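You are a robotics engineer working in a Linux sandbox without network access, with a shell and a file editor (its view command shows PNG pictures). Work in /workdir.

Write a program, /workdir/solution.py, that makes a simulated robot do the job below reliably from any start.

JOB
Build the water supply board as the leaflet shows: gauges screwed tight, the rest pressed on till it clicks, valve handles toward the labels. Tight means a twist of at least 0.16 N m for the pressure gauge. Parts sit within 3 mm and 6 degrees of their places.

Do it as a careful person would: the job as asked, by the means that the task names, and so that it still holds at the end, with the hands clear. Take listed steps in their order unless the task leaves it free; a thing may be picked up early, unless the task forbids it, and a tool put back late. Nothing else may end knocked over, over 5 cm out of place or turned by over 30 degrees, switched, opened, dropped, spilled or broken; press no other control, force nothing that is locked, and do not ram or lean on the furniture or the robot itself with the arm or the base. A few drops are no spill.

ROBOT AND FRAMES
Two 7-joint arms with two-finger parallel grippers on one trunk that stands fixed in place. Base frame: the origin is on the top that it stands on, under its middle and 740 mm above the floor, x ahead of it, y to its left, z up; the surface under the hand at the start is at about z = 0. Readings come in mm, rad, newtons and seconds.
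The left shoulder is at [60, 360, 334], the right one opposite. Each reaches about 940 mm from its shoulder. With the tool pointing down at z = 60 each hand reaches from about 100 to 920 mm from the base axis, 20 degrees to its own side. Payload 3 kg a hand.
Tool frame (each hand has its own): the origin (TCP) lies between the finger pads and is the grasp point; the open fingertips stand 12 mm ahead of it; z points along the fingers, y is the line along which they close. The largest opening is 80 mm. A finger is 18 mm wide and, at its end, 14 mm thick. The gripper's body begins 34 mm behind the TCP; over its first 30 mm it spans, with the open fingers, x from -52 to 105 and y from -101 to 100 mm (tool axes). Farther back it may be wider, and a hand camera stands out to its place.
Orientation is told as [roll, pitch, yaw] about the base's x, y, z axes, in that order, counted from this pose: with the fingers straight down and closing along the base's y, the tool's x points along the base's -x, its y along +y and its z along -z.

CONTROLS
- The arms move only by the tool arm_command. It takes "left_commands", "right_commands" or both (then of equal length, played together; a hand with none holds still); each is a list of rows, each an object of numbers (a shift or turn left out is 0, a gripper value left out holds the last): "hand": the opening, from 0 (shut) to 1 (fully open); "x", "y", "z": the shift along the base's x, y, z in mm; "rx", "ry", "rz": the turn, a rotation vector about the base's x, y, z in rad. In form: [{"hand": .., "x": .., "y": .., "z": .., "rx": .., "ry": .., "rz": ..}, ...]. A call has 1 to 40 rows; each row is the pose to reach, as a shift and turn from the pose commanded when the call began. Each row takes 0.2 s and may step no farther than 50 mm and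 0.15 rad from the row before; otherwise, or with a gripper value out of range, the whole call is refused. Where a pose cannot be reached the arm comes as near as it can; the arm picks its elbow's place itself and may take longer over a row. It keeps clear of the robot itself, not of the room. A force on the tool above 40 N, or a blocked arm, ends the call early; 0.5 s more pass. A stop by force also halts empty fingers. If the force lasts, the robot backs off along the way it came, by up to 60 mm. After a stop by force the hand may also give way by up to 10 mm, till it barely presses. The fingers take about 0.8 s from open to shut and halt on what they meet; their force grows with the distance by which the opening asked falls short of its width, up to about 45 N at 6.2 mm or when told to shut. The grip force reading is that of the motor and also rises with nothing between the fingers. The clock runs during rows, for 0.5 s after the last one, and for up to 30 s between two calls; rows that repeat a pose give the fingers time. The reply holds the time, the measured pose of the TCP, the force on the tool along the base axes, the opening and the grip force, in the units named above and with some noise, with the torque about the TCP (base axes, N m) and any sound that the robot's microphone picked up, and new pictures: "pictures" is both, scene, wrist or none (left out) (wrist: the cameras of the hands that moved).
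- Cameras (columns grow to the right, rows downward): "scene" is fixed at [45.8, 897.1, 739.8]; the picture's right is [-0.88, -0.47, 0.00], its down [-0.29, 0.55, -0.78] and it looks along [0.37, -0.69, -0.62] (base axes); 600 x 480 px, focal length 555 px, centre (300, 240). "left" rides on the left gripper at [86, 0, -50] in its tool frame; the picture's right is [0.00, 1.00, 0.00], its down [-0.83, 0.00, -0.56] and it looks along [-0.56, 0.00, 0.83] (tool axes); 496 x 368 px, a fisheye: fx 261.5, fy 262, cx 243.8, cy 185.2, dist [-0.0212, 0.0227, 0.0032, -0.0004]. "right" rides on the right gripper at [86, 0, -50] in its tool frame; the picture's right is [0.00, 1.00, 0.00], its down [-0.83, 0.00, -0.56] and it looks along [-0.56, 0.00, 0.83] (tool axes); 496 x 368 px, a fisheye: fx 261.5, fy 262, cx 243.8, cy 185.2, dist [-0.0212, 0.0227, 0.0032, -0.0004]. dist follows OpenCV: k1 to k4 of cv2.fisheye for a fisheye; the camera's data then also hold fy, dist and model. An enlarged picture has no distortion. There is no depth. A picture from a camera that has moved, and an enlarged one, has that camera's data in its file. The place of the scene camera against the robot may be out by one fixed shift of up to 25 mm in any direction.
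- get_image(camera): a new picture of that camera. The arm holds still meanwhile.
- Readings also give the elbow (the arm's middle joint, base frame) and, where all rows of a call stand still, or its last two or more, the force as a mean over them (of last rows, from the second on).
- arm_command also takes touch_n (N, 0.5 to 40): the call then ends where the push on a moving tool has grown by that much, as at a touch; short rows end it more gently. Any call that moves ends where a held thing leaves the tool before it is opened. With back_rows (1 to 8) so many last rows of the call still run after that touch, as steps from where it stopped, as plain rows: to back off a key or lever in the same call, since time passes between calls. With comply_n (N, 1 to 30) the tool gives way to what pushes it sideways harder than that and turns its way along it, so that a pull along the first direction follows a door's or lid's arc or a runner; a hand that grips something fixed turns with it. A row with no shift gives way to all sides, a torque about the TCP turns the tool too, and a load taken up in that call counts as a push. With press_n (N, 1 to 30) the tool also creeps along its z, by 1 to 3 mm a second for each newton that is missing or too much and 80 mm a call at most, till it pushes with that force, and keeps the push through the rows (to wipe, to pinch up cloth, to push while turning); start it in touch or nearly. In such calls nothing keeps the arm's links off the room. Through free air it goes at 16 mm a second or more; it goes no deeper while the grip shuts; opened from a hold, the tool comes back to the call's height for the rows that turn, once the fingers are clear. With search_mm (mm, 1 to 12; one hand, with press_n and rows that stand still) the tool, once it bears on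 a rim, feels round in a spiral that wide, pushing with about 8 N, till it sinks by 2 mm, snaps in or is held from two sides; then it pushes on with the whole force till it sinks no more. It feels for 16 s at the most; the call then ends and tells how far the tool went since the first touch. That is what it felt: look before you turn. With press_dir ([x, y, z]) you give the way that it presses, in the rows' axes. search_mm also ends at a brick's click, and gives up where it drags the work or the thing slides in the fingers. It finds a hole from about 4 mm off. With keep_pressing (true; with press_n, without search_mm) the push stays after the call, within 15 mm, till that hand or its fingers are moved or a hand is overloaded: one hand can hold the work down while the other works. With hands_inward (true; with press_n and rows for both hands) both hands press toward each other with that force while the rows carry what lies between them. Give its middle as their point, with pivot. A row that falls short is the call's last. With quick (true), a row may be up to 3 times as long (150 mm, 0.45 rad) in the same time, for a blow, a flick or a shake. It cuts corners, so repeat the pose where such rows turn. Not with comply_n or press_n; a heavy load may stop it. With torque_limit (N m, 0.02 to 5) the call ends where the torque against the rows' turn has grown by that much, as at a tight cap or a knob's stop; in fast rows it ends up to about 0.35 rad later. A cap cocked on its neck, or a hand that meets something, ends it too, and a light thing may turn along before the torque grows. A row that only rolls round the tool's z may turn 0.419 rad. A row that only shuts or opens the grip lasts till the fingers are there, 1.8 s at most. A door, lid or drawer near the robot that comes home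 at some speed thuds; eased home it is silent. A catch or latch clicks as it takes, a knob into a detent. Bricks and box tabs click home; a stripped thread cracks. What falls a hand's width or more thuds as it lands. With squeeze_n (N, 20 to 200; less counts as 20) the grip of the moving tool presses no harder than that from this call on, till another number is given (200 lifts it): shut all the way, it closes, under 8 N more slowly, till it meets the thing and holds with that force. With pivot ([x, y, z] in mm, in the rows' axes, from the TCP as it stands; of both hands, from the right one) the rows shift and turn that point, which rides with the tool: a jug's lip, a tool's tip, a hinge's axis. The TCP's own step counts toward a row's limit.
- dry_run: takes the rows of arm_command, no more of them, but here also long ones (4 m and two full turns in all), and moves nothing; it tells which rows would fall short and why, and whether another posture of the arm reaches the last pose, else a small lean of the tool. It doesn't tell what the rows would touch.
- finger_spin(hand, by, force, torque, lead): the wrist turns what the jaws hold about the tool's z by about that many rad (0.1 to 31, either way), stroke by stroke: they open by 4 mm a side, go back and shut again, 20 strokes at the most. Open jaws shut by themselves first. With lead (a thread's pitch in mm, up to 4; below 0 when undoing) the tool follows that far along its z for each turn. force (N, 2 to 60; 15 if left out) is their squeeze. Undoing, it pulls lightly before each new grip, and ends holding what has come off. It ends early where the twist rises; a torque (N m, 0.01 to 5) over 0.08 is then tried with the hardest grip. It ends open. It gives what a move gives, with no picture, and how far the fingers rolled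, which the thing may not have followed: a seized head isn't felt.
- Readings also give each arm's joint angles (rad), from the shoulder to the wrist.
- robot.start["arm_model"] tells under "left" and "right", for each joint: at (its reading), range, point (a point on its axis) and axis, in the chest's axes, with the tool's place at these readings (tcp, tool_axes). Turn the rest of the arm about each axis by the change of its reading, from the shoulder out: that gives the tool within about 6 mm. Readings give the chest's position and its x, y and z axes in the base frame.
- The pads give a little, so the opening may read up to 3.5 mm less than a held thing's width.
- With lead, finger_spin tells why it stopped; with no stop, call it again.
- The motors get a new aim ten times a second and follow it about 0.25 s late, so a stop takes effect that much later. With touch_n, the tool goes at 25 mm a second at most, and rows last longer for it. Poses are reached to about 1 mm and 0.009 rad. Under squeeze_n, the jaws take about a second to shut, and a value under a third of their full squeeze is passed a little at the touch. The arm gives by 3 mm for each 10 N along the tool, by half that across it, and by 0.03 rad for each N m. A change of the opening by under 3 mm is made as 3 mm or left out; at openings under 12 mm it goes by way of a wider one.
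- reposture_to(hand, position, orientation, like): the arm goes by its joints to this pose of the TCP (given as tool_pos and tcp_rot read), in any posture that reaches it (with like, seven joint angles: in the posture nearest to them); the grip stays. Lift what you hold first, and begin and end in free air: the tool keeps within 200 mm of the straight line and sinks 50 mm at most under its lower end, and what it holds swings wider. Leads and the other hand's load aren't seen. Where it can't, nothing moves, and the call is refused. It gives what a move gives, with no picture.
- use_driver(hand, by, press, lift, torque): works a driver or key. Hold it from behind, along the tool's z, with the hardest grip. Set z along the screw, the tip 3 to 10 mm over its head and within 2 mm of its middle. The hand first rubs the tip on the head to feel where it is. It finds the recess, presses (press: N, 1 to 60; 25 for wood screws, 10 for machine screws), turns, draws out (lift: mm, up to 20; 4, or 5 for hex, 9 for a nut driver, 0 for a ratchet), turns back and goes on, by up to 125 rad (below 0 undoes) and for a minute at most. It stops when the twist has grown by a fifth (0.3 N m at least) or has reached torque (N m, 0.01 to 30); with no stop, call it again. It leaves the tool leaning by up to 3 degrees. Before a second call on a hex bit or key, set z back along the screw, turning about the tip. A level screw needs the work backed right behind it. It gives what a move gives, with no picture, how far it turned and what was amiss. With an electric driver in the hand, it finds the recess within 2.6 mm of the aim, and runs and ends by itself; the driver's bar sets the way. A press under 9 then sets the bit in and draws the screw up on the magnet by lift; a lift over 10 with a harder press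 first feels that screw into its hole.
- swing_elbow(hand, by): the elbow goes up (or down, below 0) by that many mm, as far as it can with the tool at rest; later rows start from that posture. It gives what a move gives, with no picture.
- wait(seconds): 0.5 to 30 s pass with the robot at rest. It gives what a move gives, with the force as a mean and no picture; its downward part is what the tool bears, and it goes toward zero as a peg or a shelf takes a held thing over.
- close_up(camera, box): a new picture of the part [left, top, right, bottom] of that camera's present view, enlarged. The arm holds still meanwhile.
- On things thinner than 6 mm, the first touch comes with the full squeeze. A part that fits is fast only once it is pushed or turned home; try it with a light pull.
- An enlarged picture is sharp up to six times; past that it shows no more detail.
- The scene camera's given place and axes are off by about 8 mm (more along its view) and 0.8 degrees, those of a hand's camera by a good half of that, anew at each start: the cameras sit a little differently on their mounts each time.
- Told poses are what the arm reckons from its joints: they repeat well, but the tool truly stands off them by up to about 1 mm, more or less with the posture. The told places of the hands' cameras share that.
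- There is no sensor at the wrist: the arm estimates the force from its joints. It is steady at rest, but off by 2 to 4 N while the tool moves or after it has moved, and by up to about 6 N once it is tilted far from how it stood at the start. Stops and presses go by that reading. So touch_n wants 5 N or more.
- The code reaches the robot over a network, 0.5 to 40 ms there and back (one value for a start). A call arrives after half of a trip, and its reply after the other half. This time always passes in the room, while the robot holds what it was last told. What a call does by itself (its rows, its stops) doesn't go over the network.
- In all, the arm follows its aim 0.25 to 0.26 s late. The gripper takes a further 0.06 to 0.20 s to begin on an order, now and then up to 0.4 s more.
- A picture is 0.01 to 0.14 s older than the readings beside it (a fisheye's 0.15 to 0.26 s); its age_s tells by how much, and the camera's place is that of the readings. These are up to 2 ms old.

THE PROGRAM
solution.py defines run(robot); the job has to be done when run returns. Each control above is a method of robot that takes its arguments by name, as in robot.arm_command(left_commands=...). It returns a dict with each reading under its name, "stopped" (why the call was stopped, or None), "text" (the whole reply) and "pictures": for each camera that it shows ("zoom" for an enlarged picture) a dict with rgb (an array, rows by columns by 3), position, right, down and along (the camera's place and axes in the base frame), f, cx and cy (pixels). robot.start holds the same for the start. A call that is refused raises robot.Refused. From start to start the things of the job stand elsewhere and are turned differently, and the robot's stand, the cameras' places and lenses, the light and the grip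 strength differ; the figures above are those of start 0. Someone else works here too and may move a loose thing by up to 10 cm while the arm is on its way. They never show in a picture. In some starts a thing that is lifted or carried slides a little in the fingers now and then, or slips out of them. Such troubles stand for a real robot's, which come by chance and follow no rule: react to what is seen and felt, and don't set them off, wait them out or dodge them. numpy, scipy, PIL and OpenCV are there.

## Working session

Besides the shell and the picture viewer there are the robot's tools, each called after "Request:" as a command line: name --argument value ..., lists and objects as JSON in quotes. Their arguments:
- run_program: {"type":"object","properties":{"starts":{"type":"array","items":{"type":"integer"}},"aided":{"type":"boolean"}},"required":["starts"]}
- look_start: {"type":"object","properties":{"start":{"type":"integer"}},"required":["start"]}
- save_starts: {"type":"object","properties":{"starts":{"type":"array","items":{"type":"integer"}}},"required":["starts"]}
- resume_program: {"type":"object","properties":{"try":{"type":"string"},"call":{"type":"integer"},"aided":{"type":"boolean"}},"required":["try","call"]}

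Start 0 reads:
time_s: 0.0
left_tool_pos: [603.2, 275.0, 274.0]
left_tcp_rot: [0.0, 0.0, 0.0]
left_force: [0.0, 0.0, 0.0]
left_moment: [0.0, 0.0, 0.0]
left_grip_width: 80.0
left_finger_force: 0.0
left_joint angles: [0.086, 0.07, 0.07, 2.14, -0.007, 0.932, 0.161]
left_elbow: [162.8, 344.9, 644.0]
right_tool_pos: [634.5, -224.5, 303.1]
right_tcp_rot: [0.0, 0.0, 0.0]
right_force: [0.0, 0.0, 0.0]
right_moment: [0.0, 0.0, 0.0]
right_grip_width: 80.0
right_finger_force: 0.1
right_joint angles: [0.131, 0.154, 0.105, 1.951, -0.019, 1.038, 0.244]
right_elbow: [186.9, -334.0, 633.8]
chest position: [0.2, 0.0, 334.0]
chest axes: [[1.0, 0.0, 0.0], [0.0, 1.0, 0.0], [0.0, 0.0, 1.0]]
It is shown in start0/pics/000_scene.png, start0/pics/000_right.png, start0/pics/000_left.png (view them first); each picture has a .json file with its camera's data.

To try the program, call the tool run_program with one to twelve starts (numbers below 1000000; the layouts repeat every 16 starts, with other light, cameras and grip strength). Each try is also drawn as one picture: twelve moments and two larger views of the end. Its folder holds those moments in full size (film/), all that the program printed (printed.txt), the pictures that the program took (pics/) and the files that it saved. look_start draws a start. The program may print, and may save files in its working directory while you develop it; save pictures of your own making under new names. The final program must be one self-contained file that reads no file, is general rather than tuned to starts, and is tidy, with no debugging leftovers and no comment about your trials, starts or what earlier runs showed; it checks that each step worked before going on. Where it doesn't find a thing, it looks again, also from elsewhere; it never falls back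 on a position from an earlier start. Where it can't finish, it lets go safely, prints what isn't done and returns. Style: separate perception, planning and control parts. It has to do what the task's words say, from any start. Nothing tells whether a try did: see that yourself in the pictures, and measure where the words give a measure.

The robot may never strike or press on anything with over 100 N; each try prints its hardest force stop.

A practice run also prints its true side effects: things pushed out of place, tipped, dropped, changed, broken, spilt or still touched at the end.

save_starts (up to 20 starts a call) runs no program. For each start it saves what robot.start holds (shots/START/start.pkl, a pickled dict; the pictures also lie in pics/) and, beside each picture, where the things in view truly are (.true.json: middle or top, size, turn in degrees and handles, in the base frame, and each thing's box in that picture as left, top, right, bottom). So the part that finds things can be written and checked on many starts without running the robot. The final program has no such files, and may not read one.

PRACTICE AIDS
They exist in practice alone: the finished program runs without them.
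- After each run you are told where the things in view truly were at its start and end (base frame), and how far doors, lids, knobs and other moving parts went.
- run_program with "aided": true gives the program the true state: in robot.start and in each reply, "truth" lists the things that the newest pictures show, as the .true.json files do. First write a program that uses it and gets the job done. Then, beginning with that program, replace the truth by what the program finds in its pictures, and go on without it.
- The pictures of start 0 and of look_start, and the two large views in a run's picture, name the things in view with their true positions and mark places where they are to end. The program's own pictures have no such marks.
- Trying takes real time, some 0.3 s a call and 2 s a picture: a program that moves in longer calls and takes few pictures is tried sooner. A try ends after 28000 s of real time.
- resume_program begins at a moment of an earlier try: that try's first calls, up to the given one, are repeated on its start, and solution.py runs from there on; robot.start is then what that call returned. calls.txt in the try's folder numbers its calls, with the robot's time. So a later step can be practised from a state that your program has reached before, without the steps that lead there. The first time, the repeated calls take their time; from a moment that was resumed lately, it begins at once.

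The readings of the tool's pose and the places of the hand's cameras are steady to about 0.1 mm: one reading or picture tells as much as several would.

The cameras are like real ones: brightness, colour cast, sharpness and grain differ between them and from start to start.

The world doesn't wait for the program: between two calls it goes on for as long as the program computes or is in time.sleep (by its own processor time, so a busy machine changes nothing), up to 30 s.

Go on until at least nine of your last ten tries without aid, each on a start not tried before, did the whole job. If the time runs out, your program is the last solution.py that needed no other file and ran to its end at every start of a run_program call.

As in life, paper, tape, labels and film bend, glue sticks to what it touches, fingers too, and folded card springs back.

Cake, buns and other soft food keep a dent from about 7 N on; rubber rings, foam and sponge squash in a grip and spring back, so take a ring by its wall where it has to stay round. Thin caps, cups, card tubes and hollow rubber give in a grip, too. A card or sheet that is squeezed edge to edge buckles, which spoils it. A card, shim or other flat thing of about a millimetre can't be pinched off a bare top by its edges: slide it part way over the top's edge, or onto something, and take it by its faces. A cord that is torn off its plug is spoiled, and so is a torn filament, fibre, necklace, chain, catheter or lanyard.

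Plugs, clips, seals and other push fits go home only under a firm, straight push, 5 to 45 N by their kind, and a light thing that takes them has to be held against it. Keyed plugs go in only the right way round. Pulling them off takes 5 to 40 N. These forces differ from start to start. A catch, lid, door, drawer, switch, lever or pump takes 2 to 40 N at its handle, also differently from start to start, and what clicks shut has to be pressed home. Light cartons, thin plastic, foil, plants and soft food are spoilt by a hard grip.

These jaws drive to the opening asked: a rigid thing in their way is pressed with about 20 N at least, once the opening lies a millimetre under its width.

```bash
cd /workdir; ls -laR . | head -60; cat start0/pics/*.json; nproc; free -g; python3 --version
```

```text
.:
total 16
drwxr-xr-x  4 agent agent 4096 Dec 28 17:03 .
drwxr-xr-x 22 root  root  4096 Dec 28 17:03 ..
drwxr-xr-x  2 agent agent 4096 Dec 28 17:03 pics
drwxr-xr-x  3 agent agent 4096 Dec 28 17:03 start0

./pics:
total 8
drwxr-xr-x 2 agent agent 4096 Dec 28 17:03 .
drwxr-xr-x 4 agent agent 4096 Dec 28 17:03 ..

./start0:
total 12
drwxr-xr-x 3 agent agent 4096 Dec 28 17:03 .
drwxr-xr-x 4 agent agent 4096 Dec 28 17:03 ..
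drwxr-xr-x 2 agent agent 4096 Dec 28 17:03 pics

./start0/pics:
total 964
drwxr-xr-x 2 agent agent   4096 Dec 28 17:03 .
drwxr-xr-x 3 agent agent   4096 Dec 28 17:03 ..
-rw-r--r-- 1 agent agent    269 Jan  1  1970 000_left.json
-rw-r--r-- 1 agent agent 242646 Jan  1  1970 000_left.png
-rw-r--r-- 1 agent agent    269 Jan  1  1970 000_right.json
-rw-r--r-- 1 agent agent 243580 Jan  1  1970 000_right.png
-rw-r--r-- 1 agent agent    195 Jan  1  1970 000_scene.json
-rw-r--r-- 1 agent agent 475091 Jan  1  1970 000_scene.png
{"position": [517.3, 275.2, 324.4], "right": [0.0006, 1.0, 0.0019], "down": [0.8272, -0.0014, 0.5619], "along": [0.5618, 0.0012, -0.8272], "f": 261.5, "cx": 243.8, "cy": 185.2, "fy": 262.0, "dist": [-0.0212, 0.0227, 0.0032, -0.0004], "model": "fisheye", "age_s": 0.221}{"position": [548.3, -224.7, 353.2], "right": [-0.0002, 1.0, 0.0016], "down": [0.8271, -0.0007, 0.562], "along": [0.562, 0.0015, -0.8271], "f": 261.5, "cx": 243.8, "cy": 185.2, "fy": 262.0, "dist": [-0.0212, 0.0227, 0.0032, -0.0004], "model": "fisheye", "age_s": 0.158}{"position": [45.8, 897.1, 739.8], "right": [-0.8828, -0.4697, 0.0], "down": [-0.2932, 0.5511, -0.7813], "along": [0.3669, -0.6897, -0.6242], "f": 554.9, "cx": 300.0, "cy": 240.0, "age_s": 0.039}2
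               total        used        free      shared  buff/cache   available
Mem:               3           0           3           0           0           3
Swap:              0           0           0
Python 3.13.15
```

View /workdir/start0/pics/000_scene.png

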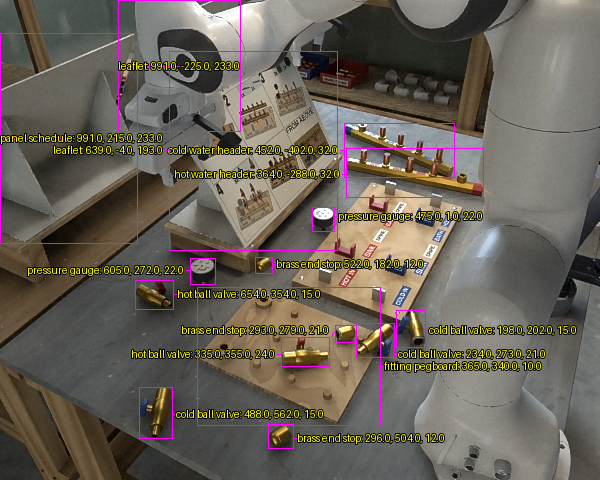

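View /workdir/start0/pics/000_left.png

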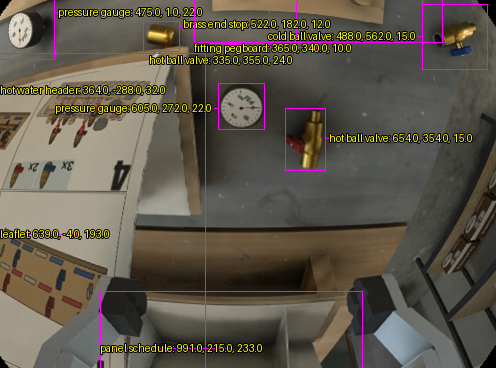

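View /workdir/start0/pics/000_right.png

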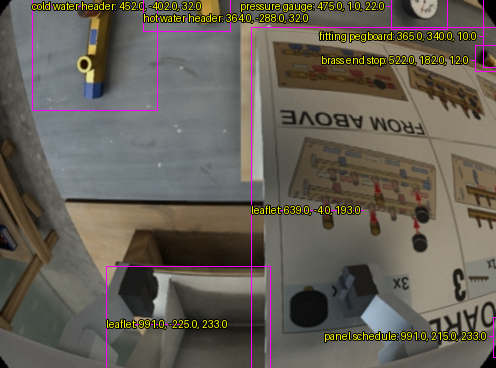

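Request:
save_starts --starts '[0,1,2,3,4,5,6,7,8,9,10,11,12,13,14,15]'

```text
shots/0: start.pkl, pics/000_scene.true.json, pics/000_right.true.json, pics/000_left.true.json
shots/1: start.pkl, pics/000_scene.true.json, pics/000_right.true.json, pics/000_left.true.json
shots/2: start.pkl, pics/000_scene.true.json, pics/000_right.true.json, pics/000_left.true.json
shots/3: start.pkl, pics/000_scene.true.json, pics/000_right.true.json, pics/000_left.true.json
shots/4: start.pkl, pics/000_scene.true.json, pics/000_right.true.json, pics/000_left.true.json
shots/5: start.pkl, pics/000_scene.true.json, pics/000_right.true.json, pics/000_left.true.json
shots/6: start.pkl, pics/000_scene.true.json, pics/000_right.true.json, pics/000_left.true.json
shots/7: start.pkl, pics/000_scene.true.json, pics/000_right.true.json, pics/000_left.true.json
shots/8: start.pkl, pics/000_scene.true.json, pics/000_right.true.json, pics/000_left.true.json
shots/9: start.pkl, pics/000_scene.true.json, pics/000_right.true.json, pics/000_left.true.json
shots/10: start.pkl, pics/000_scene.true.json, pics/000_right.true.json, pics/000_left.true.json
shots/11: start.pkl, pics/000_scene.true.json, pics/000_right.true.json, pics/000_left.true.json
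shots/12: start.pkl, pics/000_scene.true.json, pics/000_right.true.json, pics/000_left.true.json
shots/13: start.pkl, 
shots/14: start.pkl, pics/000_scene.true.json, pics/000_right.true.json, pics/000_left.true.json
shots/15: start.pkl, pics/000_scene.true.json, pics/000_right.true.json, pics/000_left.true.json
```

```bash
cd /workdir; ls -R shots/0 shots/13; cat shots/0/pics/000_scene.true.json; echo; python3 -c "
import pickle,pprint
s=pickle.load(open('shots/0/start.pkl','rb'))
for k,v in s.items():
    if k=='pictures':
        for c,p in v.items(): print(c,{kk:(vv if kk!='rgb' else vv.shape) for kk,vv in p.items()})
    else: print(k, v)
"; pip list 2>/dev/null
```

```text
shots/0:
pics
start.pkl

shots/0/pics:
000_left.json
000_left.png
000_left.true.json
000_right.json
000_right.png
000_right.true.json
000_scene.json
000_scene.png
000_scene.true.json

shots/13:
pics
start.pkl

shots/13/pics:
000_left.json
000_left.png
000_right.json
000_right.png
000_scene.json
000_scene.png
{"time_s": 0.0, "things": [{"name": "cold water header", "centre": [452.0, -402.0, 32.0], "size": [344.0, 28.0, 64.0], "yaw": 165.0, "tilt": 0, "foot_top_z": [0.0, 64.0], "box": [344, 123, 454, 177]}, {"name": "hot water header", "centre": [364.0, -288.0, 32.0], "size": [344.0, 28.0, 64.0], "yaw": 7.0, "tilt": 0, "foot_top_z": [0.0, 64.0], "box": [346, 148, 483, 197]}, {"name": "pressure gauge", "centre": [605.0, 272.0, 22.0], "size": [48.0, 48.0, 44.0], "yaw": -132.0, "tilt": 0, "foot_top_z": [0.0, 44.0], "box": [190, 258, 215, 284]}, {"name": "pressure gauge", "centre": [475.0, 1.0, 22.0], "size": [48.0, 48.0, 44.0], "yaw": 123.0, "tilt": 0, "foot_top_z": [0.0, 44.0], "box": [312, 207, 334, 231]}, {"name": "cold ball valve", "centre": [198.0, 202.0, 15.0], "size": [38.0, 44.0, 78.0], "yaw":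 -139.0, "tilt": 94, "foot_top_z": [-12.0, 42.0], "box": [396, 310, 425, 347]}, {"name": "cold ball valve", "centre": [488.0, 562.0, 15.0], "size": [38.0, 44.0, 78.0], "yaw": 15.0, "tilt": 94, "foot_top_z": [-12.0, 42.0], "box": [139, 387, 172, 438]}, {"name": "cold ball valve", "centre": [234.0, 273.0, 21.0], "size": [38.0, 44.0, 78.0], "yaw": 121.0, "tilt": 94, "foot_top_z": [-3.0, 44.0], "box": [356, 323, 394, 357]}, {"name": "hot ball valve", "centre": [654.0, 354.0, 15.0], "size": [38.0, 44.0, 78.0], "yaw": 101.0, "tilt": 94, "foot_top_z": [-12.0, 42.0], "box": [135, 280, 173, 309]}, {"name": "hot ball valve", "centre": [335.0, 355.0, 24.0], "size": [38.0, 44.0, 78.0], "yaw": 141.0, "tilt": 94, "foot_top_z": [-3.0, 51.0], "box": [281, 337, 329, 366]}, {"name": "brass end stop", "centre": [293.0, 279.0, 21.0], "size": [24.0, 24.0, 31.0], "yaw": 141.0, "tilt": 90, "foot_top_z": [6.0, 37.0], "box": [335, 325, 356, 342]}, {"name": "brass end stop", "centre": [296.0, 504.0, 12.0], "size": [24.0, 24.0, 31.0], "yaw": -116.0, "tilt": 90, "foot_top_z": [0.0, 24.0], "box": [268, 424, 293, 448]}, {"name": "brass end stop", "centre": [522.0, 182.0, 12.0], "size": [24.0, 24.0, 31.0], "yaw": -107.0, "tilt": 90, "foot_top_z": [0.0, 24.0], "box": [255, 257, 272, 273]}, {"name": "leaflet", "centre": [639.0, -4.0, 193.0], "size": [420.0, 193.0, 265.0], "yaw": -91.0, "tilt": 0, "foot_top_z": [60.0, 325.0], "box": [169, 51, 337, 250]}, {"name": "fitting pegboard", "centre": [365.0, 340.0, 10.0], "size": [200.0, 266.0, 20.0], "yaw": -90.0, "tilt": 0, "foot_top_z": [0.0, 21.0], "box": [197, 287, 380, 425]}, {"name": "leaflet", "centre": [991.0, -225.0, 233.0], "size": [420.0, 193.0, 265.0], "yaw": 90.0, "tilt": 0, "foot_top_z": [100.0, 365.0], "box": [118, 0, 240, 131]}, {"name": "panel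 schedule", "centre": [991.0, 215.0, 233.0], "size": [420.0, 193.0, 265.0], "yaw": 90.0, "tilt": 0, "foot_top_z": [100.0, 365.0], "box": [0, 33, 137, 243]}]}
stopped None
text time_s: 0.0
left_tool_pos: [603.2, 275.0, 274.0]
left_tcp_rot: [0.0, 0.0, 0.0]
left_force: [0.0, 0.0, 0.0]
left_moment: [0.0, 0.0, 0.0]
left_grip_width: 80.0
left_finger_force: 0.0
left_joint angles: [0.086, 0.07, 0.07, 2.14, -0.007, 0.932, 0.161]
left_elbow: [162.8, 344.9, 644.0]
right_tool_pos: [634.5, -224.5, 303.1]
right_tcp_rot: [0.0, 0.0, 0.0]
right_force: [0.0, 0.0, 0.0]
right_moment: [0.0, 0.0, 0.0]
right_grip_width: 80.0
right_finger_force: 0.1
right_joint angles: [0.131, 0.154, 0.105, 1.951, -0.019, 1.038, 0.244]
right_elbow: [186.9, -334.0, 633.8]
chest position: [0.2, 0.0, 334.0]
chest axes: [[1.0, 0.0, 0.0], [0.0, 1.0, 0.0], [0.0, 0.0, 1.0]]
time_s 0.0
left_tool_pos [603.2, 275.0, 274.0]
left_tcp_rot [0.0, 0.0, 0.0]
left_force [0.0, 0.0, 0.0]
left_moment [0.0, 0.0, 0.0]
left_grip_width 80.0
left_finger_force 0.0
left_joint angles [0.086, 0.07, 0.07, 2.14, -0.007, 0.932, 0.161]
left_elbow [162.8, 344.9, 644.0]
right_tool_pos [634.5, -224.5, 303.1]
right_tcp_rot [0.0, 0.0, 0.0]
right_force [0.0, 0.0, 0.0]
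right_moment [0.0, 0.0, 0.0]
right_grip_width 80.0
right_finger_force 0.1
right_joint angles [0.131, 0.154, 0.105, 1.951, -0.019, 1.038, 0.244]
right_elbow [186.9, -334.0, 633.8]
chest position [0.2, 0.0, 334.0]
chest axes [[1.0, 0.0, 0.0], [0.0, 1.0, 0.0], [0.0, 0.0, 1.0]]
scene {'position': array([ 45.8, 897.1, 739.8]), 'right': array([-0.8828, -0.4697,  0.    ]), 'down': array([-0.2932,  0.5511, -0.7813]), 'along': array([ 0.3669, -0.6897, -0.6242]), 'f': 554.9, 'cx': 300.0, 'cy': 240.0, 'age_s': 0.039, 'rgb': (480, 600, 3)}
right {'position': array([ 548.3, -224.7,  353.2]), 'right': array([-2.0e-04,  1.0e+00,  1.6e-03]), 'down': array([ 8.271e-01, -7.000e-04,  5.620e-01]), 'along': array([ 0.562 ,  0.0015, -0.8271]), 'f': 261.5, 'cx': 243.8, 'cy': 185.2, 'fy': 262.0, 'dist': array([-0.0212,  0.0227,  0.0032, -0.0004]), 'model': 'fisheye', 'age_s': 0.158, 'rgb': (368, 496, 3)}
left {'position': array([517.3, 275.2, 324.4]), 'right': array([6.0e-04, 1.0e+00, 1.9e-03]), 'down': array([ 0.8272, -0.0014,  0.5619]), 'along': array([ 0.5618,  0.0012, -0.8272]), 'f': 261.5, 'cx': 243.8, 'cy': 185.2, 'fy': 262.0, 'dist': array([-0.0212,  0.0227,  0.0032, -0.0004]), 'model': 'fisheye', 'age_s': 0.221, 'rgb': (368, 496, 3)}
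arm_model {'left': {'at': [0.08604, 0.06964, 0.07034, 2.1396, -0.00681, 0.93288, 0.1597], 'range': [[-2.86234, 2.86234], [-1.72788, 1.72788], [-2.86234, 2.86234], [0.10472, 3.03687], [-2.86234, 2.86234], [-0.57596, 3.12414], [-3.64774, 2.07694]], 'point': [[60.0, 360.0, 0.0], [60.0, 360.0, 0.0], [81.9, 358.1, 315.3], [163.2, 345.3, 309.5], [516.3, 288.8, 147.0], [516.3, 288.8, 147.0], [603.1, 274.8, 39.9]], 'axis': [[0.0, 0.0, -1.0], [0.086, 0.9963, 0.0], [-0.0694, 0.006, -0.9976], [0.1557, 0.9878, -0.0049], [-0.7928, 0.1279, 0.5959], [0.1597, 0.9872, 0.0006], [0.0003, -0.0007, 1.0]], 'slides': [False, False, False, False, False, False, False], 'tcp': [603.1, 274.9, -60.1], 'tool_axes': [[-1.0, 0.0007, 0.0003], [0.0007, 1.0, 0.0007], [-0.0003, 0.0007, -1.0]]}, 'right': {'at': [0.13142, 0.15324, 0.10507, 1.95058, -0.0185, 1.03882, 0.2447], 'range': [[-2.86234, 2.86234], [-1.72788, 1.72788], [-2.86234, 2.86234], [0.10472, 3.03687], [-2.86234, 2.86234], [-0.57596, 3.12414], [-3.64774, 2.07694]], 'point': [[60.0, -360.0, 0.0], [60.0, -360.0, 0.0], [107.8, -353.7, 312.3], [187.0, -334.5, 299.8], [549.1, -245.7, 176.1], [549.1, -245.7, 176.1], [634.4, -224.4, 69.1]], 'axis': [[0.0, 0.0, 1.0], [-0.131, 0.9914, 0.0], [0.1512, 0.02, 0.9883], [-0.2331, 0.9723, 0.016], [0.8361, 0.2087, -0.5073], [-0.2422, 0.9702, 0.0], [-0.0002, 0.0, -1.0]], 'slides': [False, False, False, False, False, False, False], 'tcp': [634.4, -224.4, -30.9], 'tool_axes': [[-1.0, 0.0, 0.0002], [0.0, 1.0, 0.0], [-0.0002, 0.0, -1.0]]}}
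```

```bash
cd /workdir; mkdir -p my; python3 -c "
from PIL import Image
im=Image.open('shots/0/pics/000_scene.png').resize((1500,1200),Image.LANCZOS); im.save('my/s0.png')
ims=[Image.open(f'shots/{i}/pics/000_scene.png') for i in range(16)]
for k in range(4):
    M=Image.new('RGB',(1200,960))
    for j in range(4): M.paste(ims[k*4+j],((j%2)*600,(j//2)*480))
    M.save(f'my/m{k}.png')
"; python3 -m pip list 2>/dev/null; python3 -c "import cv2,scipy,numpy;print(cv2.__version__,scipy.__version__,numpy.__version__)"; which gcc g++ cc
```

```text
4.12.0 1.16.1 2.3.5which: no gcc in (/usr/local/sbin:/usr/local/bin:/usr/sbin:/usr/bin:/sbin:/bin)
which: no g++ in (/usr/local/sbin:/usr/local/bin:/usr/sbin:/usr/bin:/sbin:/bin)
which: no cc in (/usr/local/sbin:/usr/local/bin:/usr/sbin:/usr/bin:/sbin:/bin)
```

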